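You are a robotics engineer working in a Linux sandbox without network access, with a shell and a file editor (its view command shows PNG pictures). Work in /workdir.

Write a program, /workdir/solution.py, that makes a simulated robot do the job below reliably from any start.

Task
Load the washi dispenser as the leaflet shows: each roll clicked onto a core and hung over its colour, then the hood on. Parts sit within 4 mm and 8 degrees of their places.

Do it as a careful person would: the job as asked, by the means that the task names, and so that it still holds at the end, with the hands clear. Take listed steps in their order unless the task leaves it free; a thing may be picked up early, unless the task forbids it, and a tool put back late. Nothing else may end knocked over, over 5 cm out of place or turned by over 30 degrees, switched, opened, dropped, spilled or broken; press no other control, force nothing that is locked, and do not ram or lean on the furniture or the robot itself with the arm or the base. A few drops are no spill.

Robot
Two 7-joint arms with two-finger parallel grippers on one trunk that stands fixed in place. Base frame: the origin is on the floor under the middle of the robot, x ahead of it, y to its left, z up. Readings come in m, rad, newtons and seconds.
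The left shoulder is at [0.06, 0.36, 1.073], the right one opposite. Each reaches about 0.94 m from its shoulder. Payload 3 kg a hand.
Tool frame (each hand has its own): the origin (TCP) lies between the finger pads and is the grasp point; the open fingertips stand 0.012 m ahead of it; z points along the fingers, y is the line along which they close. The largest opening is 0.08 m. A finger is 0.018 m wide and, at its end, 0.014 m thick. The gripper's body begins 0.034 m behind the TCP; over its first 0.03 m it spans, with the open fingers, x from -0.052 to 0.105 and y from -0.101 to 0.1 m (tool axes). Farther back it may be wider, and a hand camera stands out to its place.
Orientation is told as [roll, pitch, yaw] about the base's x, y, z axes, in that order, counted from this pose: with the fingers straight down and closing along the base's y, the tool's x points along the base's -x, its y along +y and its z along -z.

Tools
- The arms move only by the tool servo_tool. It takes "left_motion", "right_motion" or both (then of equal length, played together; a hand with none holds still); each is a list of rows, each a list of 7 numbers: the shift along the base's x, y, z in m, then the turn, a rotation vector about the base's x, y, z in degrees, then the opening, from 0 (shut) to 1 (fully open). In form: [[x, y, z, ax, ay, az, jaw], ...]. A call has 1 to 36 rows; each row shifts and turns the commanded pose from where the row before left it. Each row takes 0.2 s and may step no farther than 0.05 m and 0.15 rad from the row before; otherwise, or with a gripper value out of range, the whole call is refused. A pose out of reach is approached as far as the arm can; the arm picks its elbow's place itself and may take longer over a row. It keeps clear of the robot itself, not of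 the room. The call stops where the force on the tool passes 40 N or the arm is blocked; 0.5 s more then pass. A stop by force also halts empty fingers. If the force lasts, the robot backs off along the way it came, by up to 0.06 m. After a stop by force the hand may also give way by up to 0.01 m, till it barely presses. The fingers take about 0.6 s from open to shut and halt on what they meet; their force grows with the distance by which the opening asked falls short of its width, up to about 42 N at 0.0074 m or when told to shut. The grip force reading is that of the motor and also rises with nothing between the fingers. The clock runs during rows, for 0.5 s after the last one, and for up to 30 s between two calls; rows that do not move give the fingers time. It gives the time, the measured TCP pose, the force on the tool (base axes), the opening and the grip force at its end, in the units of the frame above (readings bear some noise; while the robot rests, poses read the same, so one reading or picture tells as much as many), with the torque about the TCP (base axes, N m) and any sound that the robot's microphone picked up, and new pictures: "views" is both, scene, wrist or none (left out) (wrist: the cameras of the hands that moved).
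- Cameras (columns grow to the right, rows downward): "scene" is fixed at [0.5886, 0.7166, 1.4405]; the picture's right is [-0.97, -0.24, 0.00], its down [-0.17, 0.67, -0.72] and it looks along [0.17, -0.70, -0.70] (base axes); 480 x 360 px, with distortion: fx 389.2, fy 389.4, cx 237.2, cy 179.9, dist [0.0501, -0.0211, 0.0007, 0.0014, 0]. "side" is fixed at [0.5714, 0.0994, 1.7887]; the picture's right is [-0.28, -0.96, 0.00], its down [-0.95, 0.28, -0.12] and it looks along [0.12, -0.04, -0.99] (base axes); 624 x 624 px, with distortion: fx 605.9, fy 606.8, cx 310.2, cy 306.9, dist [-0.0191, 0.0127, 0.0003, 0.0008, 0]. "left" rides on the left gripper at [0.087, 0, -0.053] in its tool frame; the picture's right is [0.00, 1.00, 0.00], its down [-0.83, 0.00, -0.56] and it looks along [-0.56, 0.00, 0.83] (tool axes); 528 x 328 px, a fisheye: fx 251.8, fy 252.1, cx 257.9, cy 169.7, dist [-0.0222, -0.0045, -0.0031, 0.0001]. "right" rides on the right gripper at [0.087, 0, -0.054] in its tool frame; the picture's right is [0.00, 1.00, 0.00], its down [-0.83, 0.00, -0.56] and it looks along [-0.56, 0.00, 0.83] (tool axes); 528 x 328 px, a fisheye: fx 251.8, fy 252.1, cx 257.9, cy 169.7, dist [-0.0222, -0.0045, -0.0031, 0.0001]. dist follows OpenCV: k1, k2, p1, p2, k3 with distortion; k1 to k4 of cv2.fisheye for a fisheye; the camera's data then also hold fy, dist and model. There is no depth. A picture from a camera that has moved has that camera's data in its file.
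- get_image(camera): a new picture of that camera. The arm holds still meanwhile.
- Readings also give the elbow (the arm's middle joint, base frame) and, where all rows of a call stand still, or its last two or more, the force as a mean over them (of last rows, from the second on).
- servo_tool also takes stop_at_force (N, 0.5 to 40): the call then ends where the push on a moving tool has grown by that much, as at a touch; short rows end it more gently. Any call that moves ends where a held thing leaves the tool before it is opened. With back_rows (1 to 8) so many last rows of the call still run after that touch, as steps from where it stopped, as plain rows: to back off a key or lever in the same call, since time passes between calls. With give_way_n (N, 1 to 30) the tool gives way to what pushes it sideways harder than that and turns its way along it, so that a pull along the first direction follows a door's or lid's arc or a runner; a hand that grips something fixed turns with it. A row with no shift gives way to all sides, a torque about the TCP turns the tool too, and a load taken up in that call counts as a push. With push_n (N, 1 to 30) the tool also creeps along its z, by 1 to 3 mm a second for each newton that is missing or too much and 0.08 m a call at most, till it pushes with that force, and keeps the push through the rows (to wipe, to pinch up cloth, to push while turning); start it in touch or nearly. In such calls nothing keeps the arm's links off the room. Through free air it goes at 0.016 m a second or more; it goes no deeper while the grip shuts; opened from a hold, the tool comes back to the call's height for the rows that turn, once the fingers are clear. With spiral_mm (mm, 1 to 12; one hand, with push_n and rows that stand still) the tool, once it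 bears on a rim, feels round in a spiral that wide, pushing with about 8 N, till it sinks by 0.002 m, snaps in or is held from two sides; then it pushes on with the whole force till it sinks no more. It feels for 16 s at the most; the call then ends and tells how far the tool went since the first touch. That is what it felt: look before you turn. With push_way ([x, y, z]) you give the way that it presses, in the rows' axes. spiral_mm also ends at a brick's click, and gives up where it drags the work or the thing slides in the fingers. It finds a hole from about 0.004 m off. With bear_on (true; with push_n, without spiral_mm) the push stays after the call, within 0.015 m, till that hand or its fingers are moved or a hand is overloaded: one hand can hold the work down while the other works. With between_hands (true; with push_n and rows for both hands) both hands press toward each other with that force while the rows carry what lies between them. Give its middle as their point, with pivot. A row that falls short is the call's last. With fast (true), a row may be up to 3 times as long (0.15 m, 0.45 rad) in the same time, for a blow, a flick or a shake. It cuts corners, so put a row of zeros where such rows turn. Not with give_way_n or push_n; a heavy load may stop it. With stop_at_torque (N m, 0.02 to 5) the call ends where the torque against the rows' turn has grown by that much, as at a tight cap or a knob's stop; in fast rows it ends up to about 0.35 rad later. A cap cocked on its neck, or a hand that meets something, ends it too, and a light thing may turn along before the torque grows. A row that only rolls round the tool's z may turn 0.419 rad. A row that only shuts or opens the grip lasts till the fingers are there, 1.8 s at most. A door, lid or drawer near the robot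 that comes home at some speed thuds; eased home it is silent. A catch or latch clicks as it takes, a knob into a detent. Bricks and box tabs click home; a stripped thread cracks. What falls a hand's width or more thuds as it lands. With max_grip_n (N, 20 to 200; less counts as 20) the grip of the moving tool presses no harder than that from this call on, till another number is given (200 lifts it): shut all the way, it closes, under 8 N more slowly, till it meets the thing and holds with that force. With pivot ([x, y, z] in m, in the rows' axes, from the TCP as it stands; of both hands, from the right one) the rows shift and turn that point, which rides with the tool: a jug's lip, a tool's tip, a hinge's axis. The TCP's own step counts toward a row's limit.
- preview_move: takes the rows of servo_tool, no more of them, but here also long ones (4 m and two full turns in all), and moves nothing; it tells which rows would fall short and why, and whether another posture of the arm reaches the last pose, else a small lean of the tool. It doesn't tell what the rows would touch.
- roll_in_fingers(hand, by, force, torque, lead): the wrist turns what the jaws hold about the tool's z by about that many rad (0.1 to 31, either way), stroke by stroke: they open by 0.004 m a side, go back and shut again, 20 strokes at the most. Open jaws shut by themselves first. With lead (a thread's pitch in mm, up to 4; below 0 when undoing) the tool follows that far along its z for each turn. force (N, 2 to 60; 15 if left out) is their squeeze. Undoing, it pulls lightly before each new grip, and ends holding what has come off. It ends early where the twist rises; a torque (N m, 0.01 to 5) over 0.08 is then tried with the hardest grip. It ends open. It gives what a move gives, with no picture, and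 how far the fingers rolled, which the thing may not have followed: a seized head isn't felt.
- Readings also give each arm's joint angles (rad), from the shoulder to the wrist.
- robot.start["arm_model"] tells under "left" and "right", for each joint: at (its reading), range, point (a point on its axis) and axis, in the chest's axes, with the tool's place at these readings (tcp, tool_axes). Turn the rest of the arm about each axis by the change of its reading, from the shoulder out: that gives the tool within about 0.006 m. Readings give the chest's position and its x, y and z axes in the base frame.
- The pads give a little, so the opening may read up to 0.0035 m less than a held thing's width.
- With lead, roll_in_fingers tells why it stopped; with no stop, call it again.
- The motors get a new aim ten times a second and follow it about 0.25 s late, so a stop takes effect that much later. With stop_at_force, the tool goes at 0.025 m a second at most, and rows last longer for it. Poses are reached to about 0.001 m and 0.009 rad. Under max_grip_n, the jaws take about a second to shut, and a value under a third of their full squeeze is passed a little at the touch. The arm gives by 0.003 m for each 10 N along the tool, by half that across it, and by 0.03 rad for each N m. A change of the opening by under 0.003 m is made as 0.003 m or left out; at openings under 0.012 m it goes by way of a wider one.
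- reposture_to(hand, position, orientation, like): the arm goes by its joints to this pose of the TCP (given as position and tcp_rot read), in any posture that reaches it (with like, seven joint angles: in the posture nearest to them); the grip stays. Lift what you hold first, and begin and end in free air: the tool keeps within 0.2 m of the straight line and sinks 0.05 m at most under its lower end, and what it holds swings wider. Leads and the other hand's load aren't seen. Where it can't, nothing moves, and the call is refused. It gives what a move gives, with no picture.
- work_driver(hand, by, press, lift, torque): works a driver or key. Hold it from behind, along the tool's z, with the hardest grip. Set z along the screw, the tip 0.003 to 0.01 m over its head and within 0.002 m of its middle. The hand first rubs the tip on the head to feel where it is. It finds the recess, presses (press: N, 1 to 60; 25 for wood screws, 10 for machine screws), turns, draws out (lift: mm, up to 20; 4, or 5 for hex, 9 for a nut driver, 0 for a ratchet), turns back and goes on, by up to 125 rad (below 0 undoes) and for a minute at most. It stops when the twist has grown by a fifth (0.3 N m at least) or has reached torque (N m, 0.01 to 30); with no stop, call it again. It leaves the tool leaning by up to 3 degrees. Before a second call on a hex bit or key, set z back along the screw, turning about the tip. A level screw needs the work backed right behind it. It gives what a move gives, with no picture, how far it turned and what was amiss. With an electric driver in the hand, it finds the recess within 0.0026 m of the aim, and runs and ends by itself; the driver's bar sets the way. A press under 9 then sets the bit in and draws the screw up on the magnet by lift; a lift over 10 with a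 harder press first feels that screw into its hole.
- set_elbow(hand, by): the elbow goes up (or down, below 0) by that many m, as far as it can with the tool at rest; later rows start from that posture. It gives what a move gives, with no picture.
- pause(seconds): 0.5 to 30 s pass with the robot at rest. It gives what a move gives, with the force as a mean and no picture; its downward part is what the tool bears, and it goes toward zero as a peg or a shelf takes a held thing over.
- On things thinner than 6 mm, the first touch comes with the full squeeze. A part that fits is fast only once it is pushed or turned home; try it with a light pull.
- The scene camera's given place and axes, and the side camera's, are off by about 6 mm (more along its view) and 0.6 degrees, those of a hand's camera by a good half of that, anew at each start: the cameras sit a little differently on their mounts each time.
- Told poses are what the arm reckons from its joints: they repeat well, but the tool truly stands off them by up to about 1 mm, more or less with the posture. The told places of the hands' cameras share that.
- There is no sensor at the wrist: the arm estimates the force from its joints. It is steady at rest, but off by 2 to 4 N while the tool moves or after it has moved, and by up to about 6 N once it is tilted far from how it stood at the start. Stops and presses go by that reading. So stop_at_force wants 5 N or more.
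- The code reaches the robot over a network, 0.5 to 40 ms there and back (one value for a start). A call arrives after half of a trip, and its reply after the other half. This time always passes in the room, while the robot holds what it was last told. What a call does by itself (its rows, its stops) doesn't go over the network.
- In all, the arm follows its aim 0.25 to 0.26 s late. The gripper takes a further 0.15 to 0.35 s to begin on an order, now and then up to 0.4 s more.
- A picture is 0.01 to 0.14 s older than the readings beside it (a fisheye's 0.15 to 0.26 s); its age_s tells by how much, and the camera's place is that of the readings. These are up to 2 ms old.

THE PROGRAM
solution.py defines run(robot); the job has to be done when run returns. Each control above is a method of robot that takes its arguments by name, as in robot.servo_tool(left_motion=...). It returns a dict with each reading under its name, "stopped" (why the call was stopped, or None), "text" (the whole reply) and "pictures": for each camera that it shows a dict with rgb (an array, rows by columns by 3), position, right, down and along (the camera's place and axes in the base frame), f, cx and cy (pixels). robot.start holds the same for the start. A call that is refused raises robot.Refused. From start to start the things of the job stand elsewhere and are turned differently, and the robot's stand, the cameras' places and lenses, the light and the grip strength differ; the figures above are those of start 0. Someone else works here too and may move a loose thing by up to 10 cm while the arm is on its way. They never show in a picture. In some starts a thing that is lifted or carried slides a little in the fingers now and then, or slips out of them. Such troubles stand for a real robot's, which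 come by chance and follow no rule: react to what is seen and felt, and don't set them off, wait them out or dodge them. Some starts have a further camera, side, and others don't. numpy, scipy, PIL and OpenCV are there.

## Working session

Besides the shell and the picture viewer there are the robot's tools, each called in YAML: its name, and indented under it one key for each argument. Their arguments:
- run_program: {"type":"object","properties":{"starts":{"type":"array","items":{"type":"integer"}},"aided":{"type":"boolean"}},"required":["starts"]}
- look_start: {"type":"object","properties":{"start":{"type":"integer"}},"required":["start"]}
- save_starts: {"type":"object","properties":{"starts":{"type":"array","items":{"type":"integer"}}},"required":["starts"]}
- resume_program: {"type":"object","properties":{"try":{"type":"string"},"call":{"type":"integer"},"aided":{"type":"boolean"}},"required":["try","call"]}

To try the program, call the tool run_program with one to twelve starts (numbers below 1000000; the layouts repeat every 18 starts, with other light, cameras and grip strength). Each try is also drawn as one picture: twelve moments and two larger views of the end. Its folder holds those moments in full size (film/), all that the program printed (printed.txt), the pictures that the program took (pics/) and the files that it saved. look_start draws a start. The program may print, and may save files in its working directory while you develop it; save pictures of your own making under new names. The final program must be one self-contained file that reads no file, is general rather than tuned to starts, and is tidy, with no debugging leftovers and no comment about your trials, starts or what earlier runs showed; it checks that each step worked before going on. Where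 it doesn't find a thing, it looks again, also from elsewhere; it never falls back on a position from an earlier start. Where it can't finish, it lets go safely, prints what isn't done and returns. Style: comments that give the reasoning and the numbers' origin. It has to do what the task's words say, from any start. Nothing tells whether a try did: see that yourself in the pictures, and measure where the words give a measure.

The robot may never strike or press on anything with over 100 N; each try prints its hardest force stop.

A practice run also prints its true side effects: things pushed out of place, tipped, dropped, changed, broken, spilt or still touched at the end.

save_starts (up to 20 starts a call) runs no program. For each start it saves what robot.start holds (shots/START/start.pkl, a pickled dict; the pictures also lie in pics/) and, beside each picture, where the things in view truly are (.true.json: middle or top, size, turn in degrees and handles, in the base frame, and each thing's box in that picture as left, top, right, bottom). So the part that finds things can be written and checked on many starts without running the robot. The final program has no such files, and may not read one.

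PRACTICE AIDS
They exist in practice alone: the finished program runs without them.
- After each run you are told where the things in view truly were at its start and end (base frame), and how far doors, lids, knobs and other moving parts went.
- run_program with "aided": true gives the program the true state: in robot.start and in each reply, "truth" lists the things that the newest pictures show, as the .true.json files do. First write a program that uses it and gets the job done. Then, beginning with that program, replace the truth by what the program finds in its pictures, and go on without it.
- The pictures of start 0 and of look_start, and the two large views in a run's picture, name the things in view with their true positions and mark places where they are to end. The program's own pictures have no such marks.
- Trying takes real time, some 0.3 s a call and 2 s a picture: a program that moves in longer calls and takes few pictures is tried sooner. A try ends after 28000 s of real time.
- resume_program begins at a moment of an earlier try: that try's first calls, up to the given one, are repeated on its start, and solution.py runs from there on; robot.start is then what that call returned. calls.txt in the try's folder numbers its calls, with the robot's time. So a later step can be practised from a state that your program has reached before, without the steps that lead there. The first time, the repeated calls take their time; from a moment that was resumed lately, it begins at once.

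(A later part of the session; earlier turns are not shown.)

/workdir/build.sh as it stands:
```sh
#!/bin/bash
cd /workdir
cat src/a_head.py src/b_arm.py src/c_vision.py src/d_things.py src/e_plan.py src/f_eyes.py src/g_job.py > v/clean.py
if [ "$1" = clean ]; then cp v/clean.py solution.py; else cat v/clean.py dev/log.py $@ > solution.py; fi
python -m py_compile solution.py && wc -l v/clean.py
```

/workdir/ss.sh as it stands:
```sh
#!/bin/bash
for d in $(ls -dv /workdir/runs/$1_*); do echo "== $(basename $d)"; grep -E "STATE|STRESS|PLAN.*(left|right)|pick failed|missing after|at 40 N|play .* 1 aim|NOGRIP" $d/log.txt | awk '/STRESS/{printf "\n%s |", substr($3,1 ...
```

```bash
cd /workdir && cat dev/stress_disp.py; echo -------; cat dev/log.py; echo ------; ./ss.sh 042 400
```

```text
# ---- development only: lets bare rolls fall on the dispenser on purpose, to practise the recovery
def _stress(times=12):
    S={}; give=Job.give_core; find=Job.find; adv=Job.advance
    def log(*a): print(*a,file=open('log.txt','a'))
    def give_core(self,roll,plan,index):
        hung=int(abs(self.scene.board[:3,3].sum())*1e4)%3
        if self.scene.rolls.index(roll)<hung: return give(self,roll,plan,index)
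        if S.get('cur')==roll.name and S.get('k',0)>=2: S['k']=0; S['i']=S.get('i',0)+1; return np.linalg.norm(((np.linalg.inv(self.scene.dispenser.pose)@roll.pose)[:2,3])/(0.06,0.125))<1.2 and self.shift_aside(roll,FROM_ABOVE,FROM_ABOVE,force=True)
        S['n']=S.get('n',0)+1; S['k']=S.get('k',0)+1; S['cur']=roll.name
        if S['n']>times: raise Unfinished('stress over')
        rng=S.setdefault('rng',np.random.default_rng(int(abs(self.scene.board[:3,3].sum())*1e7)+SEED))
        if not self.pick(roll,plan,()): return
        arm=plan.arm; D=self.scene.dispenser.pose; held=np.linalg.inv(plan.grip)
        S[roll.name]=S.get(roll.name,0)+1
        x,y=rng.uniform(0.002,0.016)*rng.choice([-1,1]),rng.uniform(-0.065,0.085-0.031*hung); h=max(plan.put[2,3]+roll.hover,D[2,3]+0.09)
        def at(xx,yy):
            T=blend(plan.take,plan.put,[0.6])[0]; T[:3,3]=apply(D,np.array([[xx,yy,0]]))[0]; T[2,3]=h; return T
        a,b=at(x,y-0.07),at(x+rng.uniform(-.01,.01),y+0.05); top=max(plan.height,h+0.03)
        try:
            self.carry(plan,raised(arm.aim,top-arm.aim[2,3]),raised(a,top-h),a)
            poses=blend(a,b,np.arange(1,7)/6); k=1
            before=np.concatenate([arm.aim[None],poses[:-1]]); jaw=np.where(np.arange(6)<k,0,plan.hold.opening/FULL_OPENING)
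            rows=np.column_stack([poses[:,:3,3]-before[:,:3,3],np.degrees(rotation_between(before,poses)),jaw])
            arm.read(arm.robot.servo_tool(**{arm.side+'_motion':rows.tolist()})); arm.aim=arm.pose
        except Dropped: pass
        log('   STRESS drop',roll.name,'at %.0f %.0f'%(x*1000,y*1000))
        arm.opening=plan.hold.opening; roll.lose(at(x,y)); self.let_go(plan); arm.move(raised(arm.aim,HOVER))
    def find1(self,thing):
        find(self,thing)
        if 'roll' in thing.name:
            L=np.linalg.inv(self.scene.dispenser.pose)@thing.pose; z=L[:3,2]*np.sign(L[2,2])
            log('   STATE',thing.name,'cored' if thing.cored else 'bare',(L[:3,3]*1000).round(0),'tilt %.0f az %.0f'%(angle(z,Z),np.degrees(np.arctan2(z[1],z[0]))))
    def advance(self,roll):
        hung=int(abs(self.scene.board[:3,3].sum())*1e4)%3; i=self.scene.rolls.index(roll)
        if i>=hung and i!=hung+S.get('i',0)%(6-hung): return False
        r=adv(self,roll)
        if not r: log('   !!! NOGRIP',roll.name)
        return r
    sa=Job.shift_aside
    def shift_aside(self,roll,*a,force=False):
        if not force: return sa(self,roll,*a)
        plan=self.planner.plan(roll,FROM_ABOVE,[(c,shift(p+ROLL_HALF*Z)) for c,p in self.scene.free_spots(roll,self.scene.dispenser.pose[:3,3]-0.25*Y,0.045)])
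        if plan: self.set_down(roll,plan)
    Job.shift_aside=shift_aside
    Job.give_core=give_core; Job.find=find1; Job.advance=advance
SEED=1
_stress()
-------


# ---- development logging
def _wrap():
    import time, inspect, pickle, builtins, traceback
    out=open('log.txt','a',buffering=1)
    def log(*a): builtins.print(*a,file=out)
    np.set_printoptions(suppress=True,linewidth=200)
    S=dict(n=0,truth={},job=None,time=0,known={})
    def who(k=2): return '<'.join(f.function for f in inspect.stack()[k:k+6] if f.function not in('do','run','<listcomp>','<lambda>','<genexpr>','<module>','w','bring') and not f.function.startswith('_'))[:50]
    def wrap(cls,name,static=False):
        def deco(fn):
            orig=getattr(cls,name)
            def w(*a,**k): return fn(orig,*a,**k)
            setattr(cls,name,staticmethod(w) if static else w)
        return deco
    def note(reply):
        S['time']=reply.get('time',S['time'])
        for t in reply.get('truth') or []:
            if t['name']=='tape core': continue
            S['known'][t['name']]=t
    def tr(thing):
        n={'hood':'dust hood','dispenser':'washi dispenser'}.get(thing.name,thing.name.replace(' roll',' washi roll'))
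        return S['truth'].get(n)
    def P(T): return '(%.4f %.4f %.4f t%.0f)'%(*T[:3,3],angle(T[:3,2],Z))
    def vs(thing,pose):
        t=tr(thing)
        if not t or pose is None: return ''
        c=apply(pose,np.array([[0,0,{'hood':-0.033,'dispenser':0.023}.get(thing.name,0)]]))[0]
        y='' if 'roll' in thing.name else ' dyaw %.1f'%((np.degrees(np.arctan2(-pose[0,1],pose[1,1]))-t['yaw'])%180-90)
        e=(c-t['centre'])*1000
        return 'err %s tilt %s%s%s'%(e.round(1),t['tilt'],y,' !!!' if np.abs(e).max()>3 else '')
    @wrap(Arm,'play')
    def _a(orig,self,poses,**k):
        aim=poses[-1]; q0=self.q; r=orig(self,poses,**k)
        if r and len(poses)>4 and S['job'] and S['job'].scene.board is not None:
            pq=self.chain.follow(q0,poses[::2] if len(poses)%2 else poses[1::2])[0][-1]; dev=np.abs(pq-self.q).max(); job=S['job']
            m,rad=self.chain.spheres(self.q[None]); room=(clearance(m[:,:7,None],job.scene.room())-rad[:7]).min()
            if dev>0.35 or room<0.01: log('   !! posture',self.side,who(3),'dev %.2f room %.3f'%(dev,room),pq.round(2),self.q.round(2))
        x=[l for l in self.text.split('\n') if l and not l.startswith(('left','right','chest','time','stops so far','hardest'))]
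        err=(self.pose-aim)[:3,3]*1000
        if x or k or np.abs(err).max()>2 or (len(poses)==1 and self.opening==0): log('      play',self.side,len(poses),*k.values(),'aim',aim[:3,3].round(4),'err',err.round(1),'F',S['F'],'w',self.width,[l[:90] for l in x if 'hardest' not in l] or '', '!!!' if 'leant' in self.text else '')
        return r
    @wrap(Arm,'read')
    def _b(orig,self,reply): orig(self,reply); note(reply); S['F']=reply[self.side+'_ft_force']
    @wrap(Arm,'reposture')
    def _c(orig,self,goal,like):
        robot=self.robot; S['why']=None
        class R:
            Refused=robot.Refused
            def reposture_to(_,**k):
                try: return robot.reposture_to(**k)
                except robot.Refused as e: S['why']=str(e); raise
        self.robot=R(); q=self.q; r=orig(self,goal,like); self.robot=robot
        if not r: log('   !! reposture',self.side,goal[:3,3].round(3),self.stopped,S['why'],q.round(2),like.round(2))
        return r
    @wrap(Planner,'plan')
    def _d(orig,self,thing,leans,targets,then=None):
        t=time.process_time(); p=orig(self,thing,leans,targets,then)
        f=lambda T:'(%.3f %.3f %.3f yaw %.0f th %.0f sl %.0f)'%(*T[:3,3],np.degrees(np.arctan2(-T[0,1],T[1,1])),np.degrees(np.arcsin(T[2,0])),np.degrees(np.arcsin(T[2,1])))
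        if p is not None or not who().startswith('toward_bay') or abs(thing.pose[2,2])<0.9: log('PLAN t=%.0f'%S['time'],who(),thing.name,'%.1fs'%(time.process_time()-t),'none' if p is None else f'{([k for k,v in globals().items() if v is leans]+["FACES" if leans.width<0.02 else "EDGES"])[0]} {p.arm.side} cost {p.cost:.1f} {f(p.take)} -> {f(p.put)} h {p.height:.3f} via {len(p.via)}')
        return p
    @wrap(Eyes,'view')
    def _e(orig,self,arm):
        class R:
            def get_image(_,camera): S['o']=robot.get_image(camera=camera); return S['o']
        robot=self.robot; self.robot=R(); v=orig(self,arm); self.robot=robot; S['n']+=1; o=S['o']; note(o)
        S['truth']={t['name']:t for t in o.get('truth') or []}; S['cores']=[t for t in o.get('truth') or [] if t['name']=='tape core']
        log('  view',S['n'],who(),arm.side,arm.pose[:3,3].round(3))
        sc=self.scene
        pickle.dump(dict(pic=o['pictures'][arm.side],cam=arm.side,tool=arm.pose,width=arm.width,truth=o.get('truth'),tag=who(),mount=arm.mount,gains=arm.gains,
            board=sc.board,cores=sc.cores,posts=sc.posts,things={t.name:dict(vars(t)) for t in sc.things}),open(f"v{S['n']:03d}.pkl",'wb'))
        return v
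    FITS=[]
    g=globals(); fit0=g['fit']
    def fit1(*a,**k):
        f=fit0(*a,**k); FITS.append(f); return f
    g['fit']=fit1
    def best(): 
        f=max(FITS,key=lambda f:f.evidence); return 'ag %.2f sight %.2f'%(f.agreement,f.sight)
    @wrap(Eyes,'confirm')
    def _f(orig,self,thing,views):
        FITS.clear(); old=thing.pose; r=orig(self,thing,views)
        log('    confirm',thing.name,r or '!!! LOST',best(),*([P(thing.pose),'moved %.1f mm %.1f deg'%(distance(old,thing.pose)*1000,angle(old[:3,2],thing.pose[:3,2])),vs(thing,thing.pose)] if r else [P(old),tr(thing) and (tr(thing)['centre'],tr(thing)['tilt'])]))
        return r
    @wrap(Eyes,'search')
    def _g(orig,self,thing,views,thorough):
        t=time.process_time(); f=orig(self,thing,views,thorough)
        log('    search',thing.name,'%.1fs'%(time.process_time()-t),f and '%s ag %.2f sight %.2f ev %.0f %s'%(P(f.pose),f.agreement,f.sight,f.evidence,vs(thing,f.pose) if thorough else ''), tr(thing) and thorough and (tr(thing)['centre'],tr(thing)['tilt']) or '')
        return f
    @wrap(Eyes,'review')
    def _h(orig,self,view,but):
        orig(self,view,but)
        for t in self.scene.missing(): log('    !!! review lost',t.name,t.last.round(4),tr(t) and tr(t)['centre'])
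    @wrap(Eyes,'calibrate')
    def _i(orig,self,edges,overview):
        r=orig(self,edges,overview); log('    calibrate',len(edges),r or '!!! FAILED',vs(self.scene.dispenser,self.scene.dispenser.pose)); return r
    @wrap(Eyes,'find_cores')
    def _j(orig,self,views):
        r=orig(self,views); log('    cores',len(r),'' if len(r)==6 else '!!!'); return r
    @wrap(Eyes,'core',True)
    def _k(orig,views,guess):
        r=orig(views,guess)
        if len(views)==1: log('    core','!!! none' if r is None else ((r-guess)[:3,3]*1000).round(1),'ag %.2f sight %.2f'%(FITS[-1].agreement,FITS[-1].sight))
        return r
    for cls in(Roll,Hood):
        @wrap(cls,'in_hand')
        def _l(orig,self,view,held):
            f=orig(self,view,held); G=view.tool@held
            log('    in_hand',self.name,'ag %.2f'%f.agreement,'slid',((f.pose-G)[:3,3]*1000).round(1),'turned %.1f'%(turn_between(G,f.pose) if self.name=='hood' else angle(G[:3,2],f.pose[:3,2])),vs(self,f.pose)); return f
    @wrap(Hood,'knob',True)
    def _m(orig,views,point):
        f=orig(views,point)
        if who().startswith('cover'): log('    knob',((f.pose[:3,3]-point)*1000).round(1),'ag %.2f'%f.agreement)
        return f
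    @wrap(Job,'lower')
    def _n(orig,self,plan,put,near):
        h=orig(self,plan,put,near); log('    lower %.1f'%(h*1000),'!!!' if h>0.0025 else ''); return h
    @wrap(Job,'pick')
    def _o(orig,self,thing,plan,views):
        r=orig(self,thing,plan,views)
        if not r: log('    !! pick failed',thing.name)
        return r
    @wrap(Job,'bring')
    def _p(orig,self,thing,plan,*a,**k):
        r=orig(self,thing,plan,*a,**k)
        if not r and thing.pose is None: log('    !!! missing after bring',thing.name)
        return r
    @wrap(Job,'check_hung')
    def _q(orig,self,rolls,views):
        orig(self,rolls,views)
        for r in rolls:
            if r.pose is not None and self.scene.dispenser.pose is not None:
                b=self.scene.place(r); log('    hung',r.name,r.placed or '!!! NOT',((r.pose-b)[:3,3]@self.scene.dispenser.pose[:3,:3]*1000).round(1),'%.1f'%angle(r.pose[:3,2],b[:3,2]))
    @wrap(Job,'do')
    def _r(orig,self):
        t=time.process_time(); S['job']=self
        try: orig(self); log('DONE t=%.0f cpu %.0f views %d'%(S['time'],time.process_time()-t,S['n']))
        except BaseException: log('!!! ENDED',traceback.format_exc()); raise
_wrap()
------
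== 042_start0
o | S [ 9. 0. 34.] tilt 58 az 3 <FACES> w0 w16 w77 pf <FACES> pf LOST S [33. 4. 33.] tilt 90 az 0 <FACES> w13 <FROM_AB> w41
o | S [ -1. -33. 35.] tilt 62 az -155 <FACES> pf <FACES> pf <FACES> w0 w16 w74 pf <FACES> pf <FACES> w0 w16 w75 pf <FACES> pf <FROM_AB> pf <FROM_AB> 40N pf <FROM_AB> 40N pf <FROM_AB> pf <FROM_AB> pf <FROM_AB> pf <FROM_AB> pf <FROM_AB> pf <FROM_AB> pf <FROM_AB> pf <FROM_AB> pf <FROM_AB> pf <FACES> w6 w16 w76 pf <FACES> pf LOST S [-49. -47. 34.] tilt 58 az 169 <FROM_AB> <FROM_AB> pf <FROM_AB> w41 LO
y | S [14. 21. 14.] tilt 23 az 0 NOGRIP
== 042_start1
y | S [ 22. -202. 22.] tilt 90 az -180 <FACES> w14 <FROM_AB> <FROM_AB> pf <FROM_AB> w41
b | S [-19. -7. 34.] tilt 90 az 179 <FACES> w14 <FROM_AB> <FROM_AB> w40
p | S [12. 1. 35.] tilt 77 az -18 <FACES> pf <FACES> w14 <FROM_AB> w41
o | S [ 13. -92. 34.] tilt 58 az 1 <FACES> w0 w16 w78 pf <FACES> pf <FROM_AB> pf <FROM_AB> pf <FROM_AB> pf <FROM_AB> w41 <FROM_AB> w41
== 042_start2
y | S [ 2. -42. 54.] tilt 2 az -175 <FROM_AB> <FROM_AB> w41 40N <FROM_AB> w41
g | S [-14. -95. 36.] tilt 62 az -157 <FACES> w14 <FROM_AB> pf <FROM_AB> w41
== 042_start3
o | S [-15. -93. 36.] tilt 67 az -159 <FACES> w14 <FROM_AB> <FROM_AB> w41
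y | S [ 10. -62. 35.] tilt 67 az -1 <FACES> w14 <FROM_AB> pf <FROM_AB> <FROM_AB> pf <FROM_AB> w41
== 042_start4
y | S [-15. 33. 35.] tilt 68 az 163 <FACES> w14 <FROM_AB> w41
g | S [-15. -27. 35.] tilt 72 az 159 <FACES> w14 <FROM_AB> w41
g |
== 042_start5
y | S [-19. -44. 34.] tilt 90 az 180 <FACES> w14 <FROM_AB> pf <FROM_AB> <FROM_AB> pf <FROM_AB> w41
g |
```

```bash
cd /workdir && cat dev/r3008.py; echo ------; grep -nE "STRESS|STATE" runs/042_start0/log.txt | head -20; echo; grep -nE "STRESS|STATE" runs/042_start1/log.txt | head -30; for r in 041 042; do for s in 0 1 2 3 4 5; do grep -HnE "STATE.*tilt (5[0-9]|4[0-9]|60|61) " runs/${r}_start$s/log.txt; done; done
```

```text
def _two():
    survey = Job.survey
    def s(self):
        survey(self)
        for r in self.scene.rolls[:2]:
            r.cored, r.placed, r.pose = True, True, self.scene.place(r)
        self.scene.rolls[2].pose = None
        self.scene.rolls[2].last = np.array([0.63, 0.05, 0.76])
    Job.survey = s
    Job.find_cores = lambda self, views: (setattr(self.scene, 'cores', self.eyes.find_cores(views)), setattr(self.scene, 'posts', [shift((x, y, 0.79)) for x in (0.59, 0.68) for y in (0.24, 0.318, 0.396)]))
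_two()
------
81:   STATE orange roll bare [ -65. -428.   -2.] tilt 6 az 16
96:   STRESS drop orange roll at 5 31
180:   STATE orange roll bare [ 9.  0. 34.] tilt 58 az 3
223:   STATE orange roll bare [33.  4. 33.] tilt 90 az 0
250:   STRESS drop orange roll at 2 3
256:   STATE orange roll bare [ -1. -33.  35.] tilt 62 az -155
467:   STATE orange roll bare [-49. -47.  34.] tilt 58 az 169
486:   STATE yellow roll bare [  35. -222.    6.] tilt 1 az -143
497:   STATE orange roll bare [-49. -47.  33.] tilt 59 az 171
508:   STATE orange roll bare [-49. -47.  34.] tilt 55 az 171
523:   STRESS drop yellow roll at 9 45
596:   STATE yellow roll bare [14. 21. 14.] tilt 23 az 0

69:   STRESS drop orange roll at 11 -9
75:   STATE orange roll bare [ 53. -47.  12.] tilt 14 az -4
81:   STRESS drop orange roll at -9 -31
87:   STATE orange roll bare [-54. -51.  12.] tilt 13 az 177
107:   STRESS drop yellow roll at 15 -41
113:   STATE yellow roll bare [  22. -202.   22.] tilt 90 az -180
145:   STRESS drop green roll at 7 52
151:   STATE green roll bare [57. 22. 11.] tilt 8 az 1
167:   STRESS drop blue roll at -15 21
173:   STATE blue roll bare [-56. -16.  11.] tilt 9 az -158
179:   STRESS drop blue roll at -13 -15
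185:   STATE blue roll bare [-19.  -7.  34.] tilt 90 az 179
213:   STRESS drop purple roll at 8 29
219:   STATE purple roll bare [12.  1. 35.] tilt 77 az -18
262:   STRESS drop purple roll at -11 6
268:   STATE purple roll bare [ -4. -20.  55.] tilt 1 az -168
284:   STRESS drop orange roll at 5 -53
290:   STATE orange roll bare [ 13. -92.  34.] tilt 58 az 1
356:   STRESS drop orange roll at -9 -48
362:   STATE orange roll bare [-60. -93.   8.] tilt 5 az -6
runs/041_start0/log.txt:147:   STATE orange roll bare [12. -1. 33.] tilt 59 az -21
runs/041_start1/log.txt:384:   STATE blue roll bare [-13. -95.  36.] tilt 60 az -154
runs/041_start2/log.txt:70:   STATE red roll bare [-11. -92.  35.] tilt 56 az 179
runs/041_start4/log.txt:48:   STATE red roll bare [-12. -32.  35.] tilt 57 az -167
runs/041_start4/log.txt:341:   STATE yellow roll bare [ 10. -92.  34.] tilt 57 az 2
runs/041_start5/log.txt:247:   STATE green roll bare [-1.  3. 39.] tilt 47 az 93
runs/042_start0/log.txt:180:   STATE orange roll bare [ 9.  0. 34.] tilt 58 az 3
runs/042_start0/log.txt:467:   STATE orange roll bare [-49. -47.  34.] tilt 58 az 169
runs/042_start0/log.txt:497:   STATE orange roll bare [-49. -47.  33.] tilt 59 az 171
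runs/042_start0/log.txt:508:   STATE orange roll bare [-49. -47.  34.] tilt 55 az 171
runs/042_start1/log.txt:290:   STATE orange roll bare [ 13. -92.  34.] tilt 58 az 1
```

```bash
cd /workdir && ./build.sh clean && cmp solution.py v/final_candidate3.py && ./build.sh dev/stress_disp.py
```

```text
1771 v/clean.py
1771 v/clean.py
```

run_program:
  starts: [0,1,2,4,7,9]
  aided: true

```text
start 0: the program ran to its end; ended at 303 s after 153 calls; force stops 0; side effects: none; picture: runs/045_start0/film.png
truly, at the start (base frame, m): tape core middle [0.69, 0.24, 0.79], turned 90.0 degrees; tape core middle [0.69, 0.318, 0.79], turned 90.0 degrees; tape core middle [0.69, 0.396, 0.79], turned 90.0 degrees; tape core middle [0.78, 0.24, 0.79], turned 90.0 degrees; tape core middle [0.78, 0.318, 0.79], turned 90.0 degrees; tape core middle [0.78, 0.396, 0.79], turned 90.0 degrees; dust hood middle [0.878, 0.101, 0.788], turned 58.0 degrees; red washi roll middle [0.855, -0.088, 0.756], turned 124.0 degrees; orange washi roll middle [0.674, -0.352, 0.747], turned -109.0 degrees; yellow washi roll middle [0.776, -0.146, 0.756], turned -117.0 degrees; green washi roll middle [0.78, -0.246, 0.756], turned 90.0 degrees; blue washi roll middle [0.598, -0.209, 0.756], turned -77.0 degrees; purple washi roll middle [0.64, -0.013, 0.756], turned 176.0 degrees; washi dispenser middle [0.74, 0.075, 0.772], turned -90.0 degrees; loading board middle [0.74, 0.075, 0.76], turned -90.0 degrees
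truly, at the end (base frame, m): tape core middle [0.734, 0.152, 0.786], turned -2.0 degrees; tape core middle [0.69, 0.318, 0.79], turned 90.0 degrees; tape core middle [0.69, 0.396, 0.79], turned 90.0 degrees; tape core middle [0.78, 0.24, 0.79], turned 90.0 degrees; tape core middle [0.78, 0.318, 0.79], turned 90.0 degrees; tape core middle [0.78, 0.396, 0.79], turned 90.0 degrees; dust hood middle [0.878, 0.101, 0.788], turned 58.0 degrees; red washi roll middle [0.734, 0.152, 0.786], turned -2.0 degrees; orange washi roll middle [0.73, 0.042, 0.768], turned -21.0 degrees; yellow washi roll middle [0.776, -0.146, 0.756], turned -117.0 degrees; green washi roll middle [0.78, -0.246, 0.756], turned 90.0 degrees; blue washi roll middle [0.598, -0.209, 0.756], turned -77.0 degrees; purple washi roll middle [0.64, -0.013, 0.756], turned 176.0 degrees
Not finished: no grip gets at the orange roll. Not in place: orange roll, yellow roll, green roll, blue roll, purple roll, hood.

start 1: the program ran to its end; ended at 502 s after 231 calls; force stops 0; side effects: none; picture: runs/045_start1/film.png
truly, at the start (base frame, m): tape core middle [0.54, 0.19, 0.79], turned 90.0 degrees; tape core middle [0.54, 0.268, 0.79], turned 90.0 degrees; tape core middle [0.54, 0.346, 0.79], turned 90.0 degrees; tape core middle [0.63, 0.19, 0.79], turned 90.0 degrees; tape core middle [0.63, 0.268, 0.79], turned 90.0 degrees; tape core middle [0.63, 0.346, 0.79], turned 90.0 degrees; dust hood middle [0.772, 0.067, 0.786], turned 75.0 degrees; red washi roll middle [0.681, -0.231, 0.756], turned -135.0 degrees; orange washi roll middle [0.512, -0.235, 0.756], turned 10.0 degrees; yellow washi roll middle [0.475, -0.405, 0.747], turned 27.0 degrees; green washi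 roll middle [0.63, -0.296, 0.756], turned 90.0 degrees; blue washi roll middle [0.445, -0.067, 0.756], turned -129.0 degrees; purple washi roll middle [0.444, -0.215, 0.756], turned -25.0 degrees; washi dispenser middle [0.59, 0.025, 0.772], turned -90.0 degrees; loading board middle [0.59, 0.025, 0.76], turned -90.0 degrees
truly, at the end (base frame, m): tape core middle [0.59, 0.103, 0.786], turned 0.0 degrees; tape core middle [0.54, 0.268, 0.79], turned 90.0 degrees; tape core middle [0.54, 0.346, 0.79], turned 90.0 degrees; tape core middle [0.63, 0.19, 0.79], turned 90.0 degrees; tape core middle [0.63, 0.268, 0.79], turned 90.0 degrees; tape core middle [0.63, 0.346, 0.79], turned 90.0 degrees; dust hood middle [0.71, -0.195, 0.788], turned 90.0 degrees; red washi roll middle [0.59, 0.103, 0.786], turned 180.0 degrees; orange washi roll middle [0.56, -0.154, 0.756], turned 9.0 degrees; yellow washi roll middle [0.55, -0.236, 0.756], turned 23.0 degrees; green washi roll middle [0.576, 0.057, 0.784], turned 91.0 degrees; blue washi roll middle [0.445, -0.067, 0.756], turned -129.0 degrees; purple washi roll middle [0.444, -0.215, 0.756], turned -25.0 degrees
Not finished: no grip gets at the orange roll. Not in place: orange roll, yellow roll, green roll, blue roll, purple roll, hood.

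start 2: the program ran to its end; ended at 972 s after 411 calls; force stops 0; side effects: none; picture: runs/045_start2/film.png
truly, at the start (base frame, m): tape core middle [0.59, 0.24, 0.79], turned 90.0 degrees; tape core middle [0.59, 0.318, 0.79], turned 90.0 degrees; tape core middle [0.59, 0.396, 0.79], turned 90.0 degrees; tape core middle [0.68, 0.24, 0.79], turned 90.0 degrees; tape core middle [0.68, 0.318, 0.79], turned 90.0 degrees; tape core middle [0.68, 0.396, 0.79], turned 90.0 degrees; dust hood middle [0.818, -0.132, 0.786], turned 84.0 degrees; red washi roll middle [0.77, 0.096, 0.756], turned 63.0 degrees; orange washi roll middle [0.549, -0.235, 0.756], turned 71.0 degrees; yellow washi roll middle [0.659, -0.177, 0.756], turned 22.0 degrees; green washi roll middle [0.68, -0.246, 0.756], turned 90.0 degrees; blue washi roll middle [0.56, 0.098, 0.756], turned -29.0 degrees; purple washi roll middle [0.602, -0.383, 0.747], turned 82.0 degrees; washi dispenser middle [0.64, 0.075, 0.772], turned -90.0 degrees; loading board middle [0.64, 0.075, 0.76], turned -90.0 degrees
truly, at the end (base frame, m): tape core middle [0.59, 0.24, 0.79], turned 90.0 degrees; tape core middle [0.59, 0.318, 0.79], turned 90.0 degrees; tape core middle [0.59, 0.396, 0.79], turned 90.0 degrees; tape core middle [0.68, 0.24, 0.79], turned 90.0 degrees; tape core middle [0.68, 0.318, 0.79], turned 90.0 degrees; tape core middle [0.68, 0.396, 0.79], turned 90.0 degrees; dust hood middle [0.818, -0.132, 0.786], turned 84.0 degrees; red washi roll middle [0.539, 0.008, 0.771], turned 90.0 degrees; orange washi roll middle [0.576, 0.0, 0.756], turned 160.0 degrees; yellow washi roll middle [0.639, -0.165, 0.756], turned 56.0 degrees; green washi roll middle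 [0.54, -0.085, 0.771], turned -90.0 degrees; blue washi roll middle [0.64, 0.041, 0.768], turned -7.0 degrees; purple washi roll middle [0.602, -0.383, 0.747], turned 82.0 degrees
Not finished: the blue roll was not found. Not in place: red roll, orange roll, yellow roll, green roll, blue roll, purple roll, hood.

start 4: the program ran to its end; ended at 411 s after 201 calls; force stops 0; side effects: none; picture: runs/045_start4/film.png
truly, at the start (base frame, m): tape core middle [0.69, 0.24, 0.79], turned 90.0 degrees; tape core middle [0.69, 0.318, 0.79], turned 90.0 degrees; tape core middle [0.69, 0.396, 0.79], turned 90.0 degrees; tape core middle [0.78, 0.24, 0.79], turned 90.0 degrees; tape core middle [0.78, 0.318, 0.79], turned 90.0 degrees; tape core middle [0.78, 0.396, 0.79], turned 90.0 degrees; dust hood middle [0.874, 0.074, 0.788], turned 99.0 degrees; red washi roll middle [0.672, -0.181, 0.756], turned -26.0 degrees; orange washi roll middle [0.626, -0.096, 0.756], turned 109.0 degrees; yellow washi roll middle [0.623, -0.354, 0.747], turned 58.0 degrees; green washi roll middle [0.78, -0.246, 0.756], turned 90.0 degrees; blue washi roll middle [0.828, -0.365, 0.747], turned 65.0 degrees; purple washi roll middle [0.882, -0.246, 0.756], turned -139.0 degrees; washi dispenser middle [0.74, 0.075, 0.772], turned -90.0 degrees; loading board middle [0.74, 0.075, 0.76], turned -90.0 degrees
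truly, at the end (base frame, m): tape core middle [0.74, 0.153, 0.786], turned 0.0 degrees; tape core middle [0.69, 0.318, 0.79], turned 90.0 degrees; tape core middle [0.69, 0.396, 0.79], turned 90.0 degrees; tape core middle [0.78, 0.24, 0.79], turned 90.0 degrees; tape core middle [0.78, 0.318, 0.79], turned 90.0 degrees; tape core middle [0.78, 0.396, 0.79], turned 90.0 degrees; dust hood middle [0.639, -0.166, 0.788], turned 90.0 degrees; red washi roll middle [0.74, 0.153, 0.786], turned 180.0 degrees; orange washi roll middle [0.639, 0.056, 0.771], turned 90.0 degrees; yellow washi roll middle [0.751, 0.106, 0.784], turned 76.0 degrees; green washi roll middle [0.78, -0.246, 0.756], turned 90.0 degrees; blue washi roll middle [0.828, -0.365, 0.747], turned 65.0 degrees; purple washi roll middle [0.882, -0.246, 0.756], turned -139.0 degrees
Not finished: no grip gets at the orange roll. Not in place: orange roll, yellow roll, green roll, blue roll, purple roll, hood.

start 7: the program ran to its end; ended at 970 s after 433 calls; force stops 0; side effects: none; picture: runs/045_start7/film.png
truly, at the start (base frame, m): tape core middle [0.64, 0.14, 0.79], turned 90.0 degrees; tape core middle [0.64, 0.218, 0.79], turned 90.0 degrees; tape core middle [0.64, 0.296, 0.79], turned 90.0 degrees; tape core middle [0.73, 0.14, 0.79], turned 90.0 degrees; tape core middle [0.73, 0.218, 0.79], turned 90.0 degrees; tape core middle [0.73, 0.296, 0.79], turned 90.0 degrees; dust hood middle [0.841, 0.103, 0.788], turned 104.0 degrees; red washi roll middle [0.876, -0.136, 0.747], turned 169.0 degrees; orange washi roll middle [0.814, -0.052, 0.756], turned 58.0 degrees; yellow washi roll middle [0.662, -0.279, 0.756], turned -48.0 degrees; green washi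 roll middle [0.73, -0.346, 0.756], turned 90.0 degrees; blue washi roll middle [0.56, -0.24, 0.756], turned -49.0 degrees; purple washi roll middle [0.601, 0.084, 0.756], turned -175.0 degrees; washi dispenser middle [0.69, -0.025, 0.772], turned -90.0 degrees; loading board middle [0.69, -0.025, 0.76], turned -90.0 degrees
truly, at the end (base frame, m): tape core middle [0.69, 0.052, 0.786], turned 0.0 degrees; tape core middle [0.69, 0.021, 0.786], turned 0.0 degrees; tape core middle [0.64, 0.296, 0.79], turned 90.0 degrees; tape core middle [0.73, 0.14, 0.79], turned 90.0 degrees; tape core middle [0.73, 0.218, 0.79], turned 90.0 degrees; tape core middle [0.73, 0.296, 0.79], turned 90.0 degrees; dust hood middle [0.841, 0.103, 0.788], turned 104.0 degrees; red washi roll middle [0.69, 0.052, 0.786], turned -180.0 degrees; orange washi roll middle [0.69, 0.021, 0.786], turned 0.0 degrees; yellow washi roll middle [0.57, -0.047, 0.771], turned -91.0 degrees; green washi roll middle [0.619, -0.245, 0.756], turned 86.0 degrees; blue washi roll middle [0.709, -0.266, 0.756], turned -139.0 degrees; purple washi roll middle [0.702, -0.057, 0.784], turned -157.0 degrees
Not finished: the purple roll was not found. Not in place: yellow roll, green roll, blue roll, purple roll, hood.

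start 9: the program ran to its end; ended at 797 s after 336 calls; force stops 0; side effects: none; picture: runs/045_start9/film.png
truly, at the start (base frame, m): tape core middle [0.59, 0.14, 0.79], turned 90.0 degrees; tape core middle [0.59, 0.218, 0.79], turned 90.0 degrees; tape core middle [0.59, 0.296, 0.79], turned 90.0 degrees; tape core middle [0.68, 0.14, 0.79], turned 90.0 degrees; tape core middle [0.68, 0.218, 0.79], turned 90.0 degrees; tape core middle [0.68, 0.296, 0.79], turned 90.0 degrees; dust hood middle [0.778, 0.17, 0.788], turned -96.0 degrees; red washi roll middle [0.523, -0.091, 0.756], turned -132.0 degrees; orange washi roll middle [0.781, -0.027, 0.756], turned -7.0 degrees; yellow washi roll middle [0.638, -0.275, 0.756], turned 24.0 degrees; green washi roll middle [0.68, -0.346, 0.756], turned 90.0 degrees; blue washi roll middle [0.492, -0.193, 0.756], turned -178.0 degrees; purple washi roll middle [0.762, -0.092, 0.756], turned 82.0 degrees; washi dispenser middle [0.64, -0.025, 0.772], turned -90.0 degrees; loading board middle [0.64, -0.025, 0.76], turned -90.0 degrees
truly, at the end (base frame, m): tape core middle [0.59, 0.14, 0.79], turned 90.0 degrees; tape core middle [0.59, 0.218, 0.79], turned 90.0 degrees; tape core middle [0.59, 0.296, 0.79], turned 90.0 degrees; tape core middle [0.68, 0.14, 0.79], turned 90.0 degrees; tape core middle [0.68, 0.218, 0.79], turned 90.0 degrees; tape core middle [0.68, 0.296, 0.79], turned 90.0 degrees; dust hood middle [0.778, 0.17, 0.788], turned -96.0 degrees; red washi roll middle [0.563, -0.037, 0.756], turned -115.0 degrees; orange washi roll middle [0.697, -0.205, 0.756], turned -9.0 degrees; yellow washi roll middle [0.602, -0.176, 0.756], turned -5.0 degrees; green washi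 roll middle [0.64, -0.057, 0.768], turned 130.0 degrees; blue washi roll middle [0.492, -0.193, 0.756], turned -178.0 degrees; purple washi roll middle [0.762, -0.092, 0.756], turned 82.0 degrees
Not finished: the green roll was not found. Not in place: red roll, orange roll, yellow roll, green roll, blue roll, purple roll, hood.
```

```bash
cd /workdir && cp v/final_candidate3.py solution.py; ./ss.sh 045 500; for s in 0 1 2 4 7 9; do echo "=== $s"; grep -E "STRESS|STATE" runs/045_start$s/log.txt; done
```

```text
== 045_start0
o | S [ 6. -27. 42.] tilt 43 az 16 <EDGES> w0 pf <EDGES> pf LOST S [-11. -33. 20.] tilt 3 az 142 NOGRIP
== 045_start1
o | S [ 8. -32. 34.] tilt 66 az -4 <FACES> pf <EDGES> w40 <FROM_AB> <FROM_AB> pf <FROM_AB> w41
g | S [-14. 33. 35.] tilt 59 az 153 NOGRIP <right> w19 LOST NOGRIP <right> w19 NOGRIP <right>
== 045_start2
r | S [-14. -27. 36.] tilt 67 az 157 <FACES> w14 <FROM_AB> pf <FROM_AB> <FROM_AB> w41
o | S [-146. -320. 22.] tilt 90 az 151 <FROM_AB> w41
g | S [21. 25. 34.] tilt 90 az 0 <FACES> w14 <FROM_AB> <FROM_AB> w41
b | S [-11. 62. 35.] tilt 56 az 179 <EDGES> w40 <FROM_AB> pf LOST S [-73. 59. 8.] tilt 2 az -175 <FROM_AB> w41
b |
== 045_start4
o | S [-22. -25. 34.] tilt 89 az -15 <FACES> w14 <FROM_AB> <FROM_AB> pf <FROM_AB> w41 <FROM_AB> w41
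y | S [ 5. 31. 34.] tilt 73 az -1 <FACES> pf NOGRIP <left> w19 NOGRIP <right>
== 045_start7
y | S [22. 7. 34.] tilt 90 az -162 <FACES> w14 <FROM_AB> w41
y | S [ 20. -25. 33.] tilt 88 az -180 <FACES> w14 <FROM_AB> <FROM_AB> pf <FROM_AB> w41
g | S [ 8. -61. 33.] tilt 68 az -2 <FACES> pf <EDGES> w41 <FROM_AB> <FROM_AB> pf S [ -69. -219. 8.] tilt 5 az -4 <FROM_AB> w41
p |
== 045_start9
r | S [-13. -32. 35.] tilt 59 az -156 <EDGES> w42 <FROM_AB> <FROM_AB> w41
y | S [11. -1. 35.] tilt 60 az -17 <EDGES> w41 <FROM_AB> <FROM_AB> pf S [ -38. -151. 8.] tilt 3 az 172 <FROM_AB> w41
g |
=== 0
   STRESS drop orange roll at -5 -23
   STATE orange roll bare [-57. -75.  11.] tilt 13 az 176
   STRESS drop orange roll at 3 -1
   STATE orange roll bare [  6. -27.  42.] tilt 43 az 16
   STATE orange roll bare [-11. -33.  20.] tilt 3 az 142
=== 1
   STATE red roll bare [  91. -180.    8.] tilt 2 az 172
   STRESS drop orange roll at 11 5
   STATE orange roll bare [  8. -32.  34.] tilt 66 az -4
   STRESS drop yellow roll at 8 41
   STATE yellow roll bare [ 7. 19. 55.] tilt 2 az 178
   STATE orange roll bare [ -30. -178.    8.] tilt 2 az 159
   STRESS drop green roll at -5 51
   STATE green roll bare [-14.  33.  35.] tilt 59 az 153
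=== 2
   STRESS drop red roll at -10 5
   STATE red roll bare [-14. -27.  36.] tilt 67 az 157
   STRESS drop orange roll at -10 -54
   STATE orange roll bare [-146. -320.   22.] tilt 90 az 151
   STRESS drop orange roll at -13 -43
   STATE orange roll bare [-65. -75.   8.] tilt 1 az -168
   STRESS drop yellow roll at 13 34
   STATE yellow roll bare [58. 14. 11.] tilt 8 az -1
   STRESS drop yellow roll at -12 72
   STATE yellow roll bare [-59.  53.  16.] tilt 24 az 58
   STATE green roll bare [ -55. -322.    7.] tilt 2 az 169
   STRESS drop green roll at 12 81
   STATE green roll bare [21. 25. 34.] tilt 90 az 0
   STRESS drop blue roll at -8 82
   STATE blue roll bare [-11.  62.  35.] tilt 56 az 179
   STATE blue roll bare [-73.  59.   8.] tilt 2 az -175
   STRESS drop blue roll at -5 -12
=== 4
   STATE red roll cored [-86. 199.  14.] tilt 19 az -41
   STRESS drop orange roll at -9 21
   STATE orange roll bare [-113. -172.    8.] tilt 4 az 8
   STRESS drop orange roll at -10 -5
   STATE orange roll bare [-22. -25.  34.] tilt 89 az -15
   STRESS drop yellow roll at 6 53
   STATE yellow roll bare [ 5. 31. 34.] tilt 73 az -1
=== 7
   STATE red roll bare [ 171. -117.    3.] tilt 13 az 1
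   STRESS drop yellow roll at 6 23
   STATE yellow roll bare [22.  7. 34.] tilt 90 az -162
   STRESS drop yellow roll at 2 -4
   STATE yellow roll bare [ 20. -25.  33.] tilt 88 az -180
   STRESS drop green roll at 12 -34
   STATE green roll bare [  8. -61.  33.] tilt 68 az -2
   STATE green roll bare [ -69. -219.    8.] tilt 5 az -4
   STRESS drop blue roll at 12 -30
   STATE blue roll bare [ 58. -50.  12.] tilt 13 az -1
   STRESS drop purple roll at 13 -11
=== 9
   STATE red roll bare [ -94. -159.    8.] tilt 1 az 167
   STRESS drop red roll at -3 11
   STATE red roll bare [-13. -32.  35.] tilt 59 az -156
   STRESS drop orange roll at 4 72
   STATE orange roll bare [ 4. 49. 55.] tilt 2 az 178
   STATE red roll bare [-77. -12.   8.] tilt 2 az 173
   STRESS drop yellow roll at -8 20
   STATE yellow roll bare [-52.  44.  12.] tilt 13 az 179
   STRESS drop yellow roll at 13 29
   STATE yellow roll bare [11. -1. 35.] tilt 60 az -17
   STATE yellow roll bare [ -38. -151.    8.] tilt 3 az 172
   STRESS drop green roll at 5 7
```

```bash
cd /workdir && ./build.sh && grep -c STRESS solution.py; cat runs/045_start*/log.txt | grep -c "STRESS drop"
```

```text
1771 v/clean.py
0
26
```

run_program:
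  starts: [5004,5005,5015,5008]
  aided: true

```text
start 5004: the program ran to its end; ended at 903 s after 442 calls; force stops 0; side effects: none; picture: runs/046_start5004/film.png
truly, at the start (base frame, m): tape core middle [0.69, 0.24, 0.79], turned 90.0 degrees; tape core middle [0.69, 0.318, 0.79], turned 90.0 degrees; tape core middle [0.69, 0.396, 0.79], turned 90.0 degrees; tape core middle [0.78, 0.24, 0.79], turned 90.0 degrees; tape core middle [0.78, 0.318, 0.79], turned 90.0 degrees; tape core middle [0.78, 0.396, 0.79], turned 90.0 degrees; dust hood middle [0.878, 0.101, 0.788], turned 58.0 degrees; red washi roll middle [0.855, -0.088, 0.756], turned 124.0 degrees; orange washi roll middle [0.674, -0.352, 0.747], turned -109.0 degrees; yellow washi roll middle [0.776, -0.146, 0.756], turned -117.0 degrees; green washi roll middle [0.78, -0.246, 0.756], turned 90.0 degrees; blue washi roll middle [0.598, -0.209, 0.756], turned -77.0 degrees; purple washi roll middle [0.64, -0.013, 0.756], turned 176.0 degrees; washi dispenser middle [0.74, 0.075, 0.772], turned -90.0 degrees
truly, at the end (base frame, m): tape core middle [0.738, 0.152, 0.786], turned 0.0 degrees; tape core middle [0.739, 0.091, 0.786], turned 0.0 degrees; tape core middle [0.739, -0.002, 0.786], turned 0.0 degrees; tape core middle [0.738, 0.121, 0.786], turned 0.0 degrees; tape core middle [0.738, 0.06, 0.786], turned 0.0 degrees; tape core middle [0.739, 0.029, 0.786], turned 180.0 degrees; dust hood middle [0.738, 0.075, 0.795], turned 90.0 degrees; red washi roll middle [0.738, 0.152, 0.786], turned 0.0 degrees; orange washi roll middle [0.738, 0.121, 0.786], turned 0.0 degrees; yellow washi roll middle [0.739, 0.091, 0.786], turned -180.0 degrees; green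 washi roll middle [0.738, 0.06, 0.786], turned -180.0 degrees; blue washi roll middle [0.739, 0.029, 0.786], turned 0.0 degrees; purple washi roll middle [0.739, -0.002, 0.786], turned 0.0 degrees

start 5005: the program ran to its end; ended at 650 s after 357 calls; force stops 0; side effects: none; picture: runs/046_start5005/film.png
truly, at the start (base frame, m): tape core middle [0.54, 0.19, 0.79], turned 90.0 degrees; tape core middle [0.54, 0.268, 0.79], turned 90.0 degrees; tape core middle [0.54, 0.346, 0.79], turned 90.0 degrees; tape core middle [0.63, 0.19, 0.79], turned 90.0 degrees; tape core middle [0.63, 0.268, 0.79], turned 90.0 degrees; tape core middle [0.63, 0.346, 0.79], turned 90.0 degrees; dust hood middle [0.772, 0.068, 0.786], turned 75.0 degrees; red washi roll middle [0.681, -0.231, 0.756], turned -135.0 degrees; orange washi roll middle [0.512, -0.235, 0.756], turned 10.0 degrees; yellow washi roll middle [0.475, -0.404, 0.747], turned 27.0 degrees; green washi roll middle [0.63, -0.296, 0.756], turned 90.0 degrees; blue washi roll middle [0.445, -0.067, 0.756], turned -129.0 degrees; purple washi roll middle [0.444, -0.215, 0.756], turned -25.0 degrees; washi dispenser middle [0.59, 0.025, 0.772], turned -90.0 degrees; loading board middle [0.59, 0.025, 0.76], turned -90.0 degrees
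truly, at the end (base frame, m): tape core middle [0.59, 0.103, 0.786], turned 0.0 degrees; tape core middle [0.59, 0.071, 0.786], turned 0.0 degrees; tape core middle [0.59, -0.022, 0.786], turned 0.0 degrees; tape core middle [0.589, 0.041, 0.786], turned 0.0 degrees; tape core middle [0.59, 0.01, 0.786], turned 0.0 degrees; tape core middle [0.59, -0.053, 0.786], turned -180.0 degrees; dust hood middle [0.589, 0.025, 0.795], turned 90.0 degrees; red washi roll middle [0.59, 0.103, 0.786], turned -180.0 degrees; orange washi roll middle [0.59, 0.071, 0.786], turned 0.0 degrees; yellow washi roll middle [0.589, 0.041, 0.786], turned 0.0 degrees; green washi roll middle [0.59, 0.01, 0.786], turned 0.0 degrees; blue washi roll middle [0.59, -0.022, 0.786], turned 180.0 degrees; purple washi roll middle [0.59, -0.053, 0.786], turned 0.0 degrees

start 5015: the program ran to its end; ended at 683 s after 364 calls; force stops 0; side effects: none; picture: runs/046_start5015/film.png
truly, at the start (base frame, m): tape core middle [0.59, 0.24, 0.79], turned 90.0 degrees; tape core middle [0.59, 0.318, 0.79], turned 90.0 degrees; tape core middle [0.59, 0.396, 0.79], turned 90.0 degrees; tape core middle [0.68, 0.24, 0.79], turned 90.0 degrees; tape core middle [0.68, 0.318, 0.79], turned 90.0 degrees; tape core middle [0.68, 0.396, 0.79], turned 90.0 degrees; dust hood middle [0.775, 0.171, 0.788], turned 76.0 degrees; red washi roll middle [0.511, 0.095, 0.756], turned 119.0 degrees; orange washi roll middle [0.762, -0.092, 0.756], turned 99.0 degrees; yellow washi roll middle [0.542, -0.219, 0.756], turned 80.0 degrees; green washi roll middle [0.68, -0.246, 0.756], turned 90.0 degrees; blue washi roll middle [0.553, 0.022, 0.756], turned 23.0 degrees; purple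 washi roll middle [0.497, -0.089, 0.756], turned 45.0 degrees; washi dispenser middle [0.64, 0.075, 0.772], turned -90.0 degrees; loading board middle [0.64, 0.075, 0.76], turned -90.0 degrees
truly, at the end (base frame, m): tape core middle [0.64, 0.153, 0.786], turned 0.0 degrees; tape core middle [0.64, 0.09, 0.786], turned 0.0 degrees; tape core middle [0.64, -0.003, 0.786], turned -180.0 degrees; tape core middle [0.64, 0.122, 0.786], turned 0.0 degrees; tape core middle [0.64, 0.06, 0.786], turned 0.0 degrees; tape core middle [0.639, 0.028, 0.786], turned 180.0 degrees; dust hood middle [0.64, 0.075, 0.795], turned 90.0 degrees; red washi roll middle [0.64, 0.153, 0.786], turned 0.0 degrees; orange washi roll middle [0.64, 0.122, 0.786], turned 180.0 degrees; yellow washi roll middle [0.64, 0.09, 0.786], turned 0.0 degrees; green washi roll middle [0.64, 0.06, 0.786], turned 180.0 degrees; blue washi roll middle [0.639, 0.028, 0.786], turned 0.0 degrees; purple washi roll middle [0.64, -0.003, 0.786], turned -180.0 degrees

start 5008: the program ran to its end; ended at 769 s after 400 calls; force stops 1, the hardest at 40 N; side effects: none; picture: runs/046_start5008/film.png
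truly, at the start (base frame, m): tape core middle [0.69, 0.24, 0.79], turned 90.0 degrees; tape core middle [0.69, 0.318, 0.79], turned 90.0 degrees; tape core middle [0.69, 0.396, 0.79], turned 90.0 degrees; tape core middle [0.78, 0.24, 0.79], turned 90.0 degrees; tape core middle [0.78, 0.318, 0.79], turned 90.0 degrees; tape core middle [0.78, 0.396, 0.79], turned 90.0 degrees; dust hood middle [0.874, 0.074, 0.788], turned 99.0 degrees; red washi roll middle [0.672, -0.181, 0.756], turned -26.0 degrees; orange washi roll middle [0.626, -0.096, 0.756], turned 109.0 degrees; yellow washi roll middle [0.623, -0.354, 0.747], turned 58.0 degrees; green washi roll middle [0.78, -0.246, 0.756], turned 90.0 degrees; blue washi roll middle [0.828, -0.365, 0.747], turned 65.0 degrees; purple washi roll middle [0.882, -0.246, 0.756], turned -139.0 degrees
truly, at the end (base frame, m): tape core middle [0.74, 0.152, 0.786], turned 0.0 degrees; tape core middle [0.74, 0.091, 0.786], turned 0.0 degrees; tape core middle [0.739, -0.003, 0.786], turned -180.0 degrees; tape core middle [0.739, 0.121, 0.786], turned 0.0 degrees; tape core middle [0.74, 0.06, 0.786], turned 0.0 degrees; tape core middle [0.74, 0.028, 0.786], turned -180.0 degrees; dust hood middle [0.74, 0.075, 0.795], turned 90.0 degrees; red washi roll middle [0.74, 0.152, 0.786], turned 0.0 degrees; orange washi roll middle [0.739, 0.121, 0.786], turned 180.0 degrees; yellow washi roll middle [0.74, 0.091, 0.786], turned 0.0 degrees; green washi roll middle [0.74, 0.06, 0.786], turned 0.0 degrees; blue washi roll middle [0.74, 0.028, 0.786], turned -180.0 degrees; purple washi roll middle [0.739, -0.003, 0.786], turned 0.0 degrees
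```

```bash
cd /workdir && cp v/final_candidate3.py solution.py; for d in runs/046_*; do echo "=== $d"; grep -nE "!!|40 N|left the tool|thud|DONE" $d/log.txt | cut -c1-260; done
```

```text
=== runs/046_start5004
63:    !! pick failed orange roll
157:    !! pick failed green roll
205:    !! pick failed blue roll
246:      play left 28 aim [0.6885 0.3961 0.8441] err [ -7.1 -56.8  -0.5] F [-1.6, 0.3, 0.0] w 0.0 ['stopped in row 22 (left hand): the held thing left the tool; the commanded pose is now the'] 
247:    !!! missing after bring purple roll
249:    search purple roll 0.2s (0.6652 0.2762 0.7651 t90) ag 0.81 sight 1.00 ev 22 err [ 1.2 -1.8 -5.9] tilt 90 !!! ([0.664, 0.278, 0.771], 90)
286:    lower 11.0 !!!
342:DONE t=899 cpu 192 views 81
=== runs/046_start5005
97:    confirm yellow roll !!! LOST ag 0.00 sight 1.00 (0.4743 -0.4056 0.7483 t2) ([0.43, -0.456, 0.747], 0)
98:    !! pick failed yellow roll
99:    !!! missing after bring yellow roll
122:    !! pick failed yellow roll
141:    lower 26.3 !!!
154:    !! pick failed green roll
291:DONE t=646 cpu 45 views 71
=== runs/046_start5008
98:    !! pick failed yellow roll
103:      play right 1 aim [ 0.6234 -0.3537  0.7547] err [-0.   0.7  1.1] F [0.6, -1.0, 1.2] w 0.0409 ['stopped in row 1 (right hand): the force on the tool passed its limit at 40 N (the reading'] 
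146:    !! pick failed green roll
194:    !! pick failed blue roll
314:DONE t=765 cpu 106 views 75
=== runs/046_start5015
65:    !! pick failed orange roll
68:    confirm orange roll !!! LOST ag 0.00 sight 1.00 (0.7618 -0.0905 0.7570 t1) ([0.729, -0.031, 0.756], 0)
69:    !! pick failed orange roll
70:    !!! missing after bring orange roll
149:    !! pick failed green roll
159:    lower 12.9 !!!
193:    lower 14.7 !!!
284:DONE t=678 cpu 52 views 70
```

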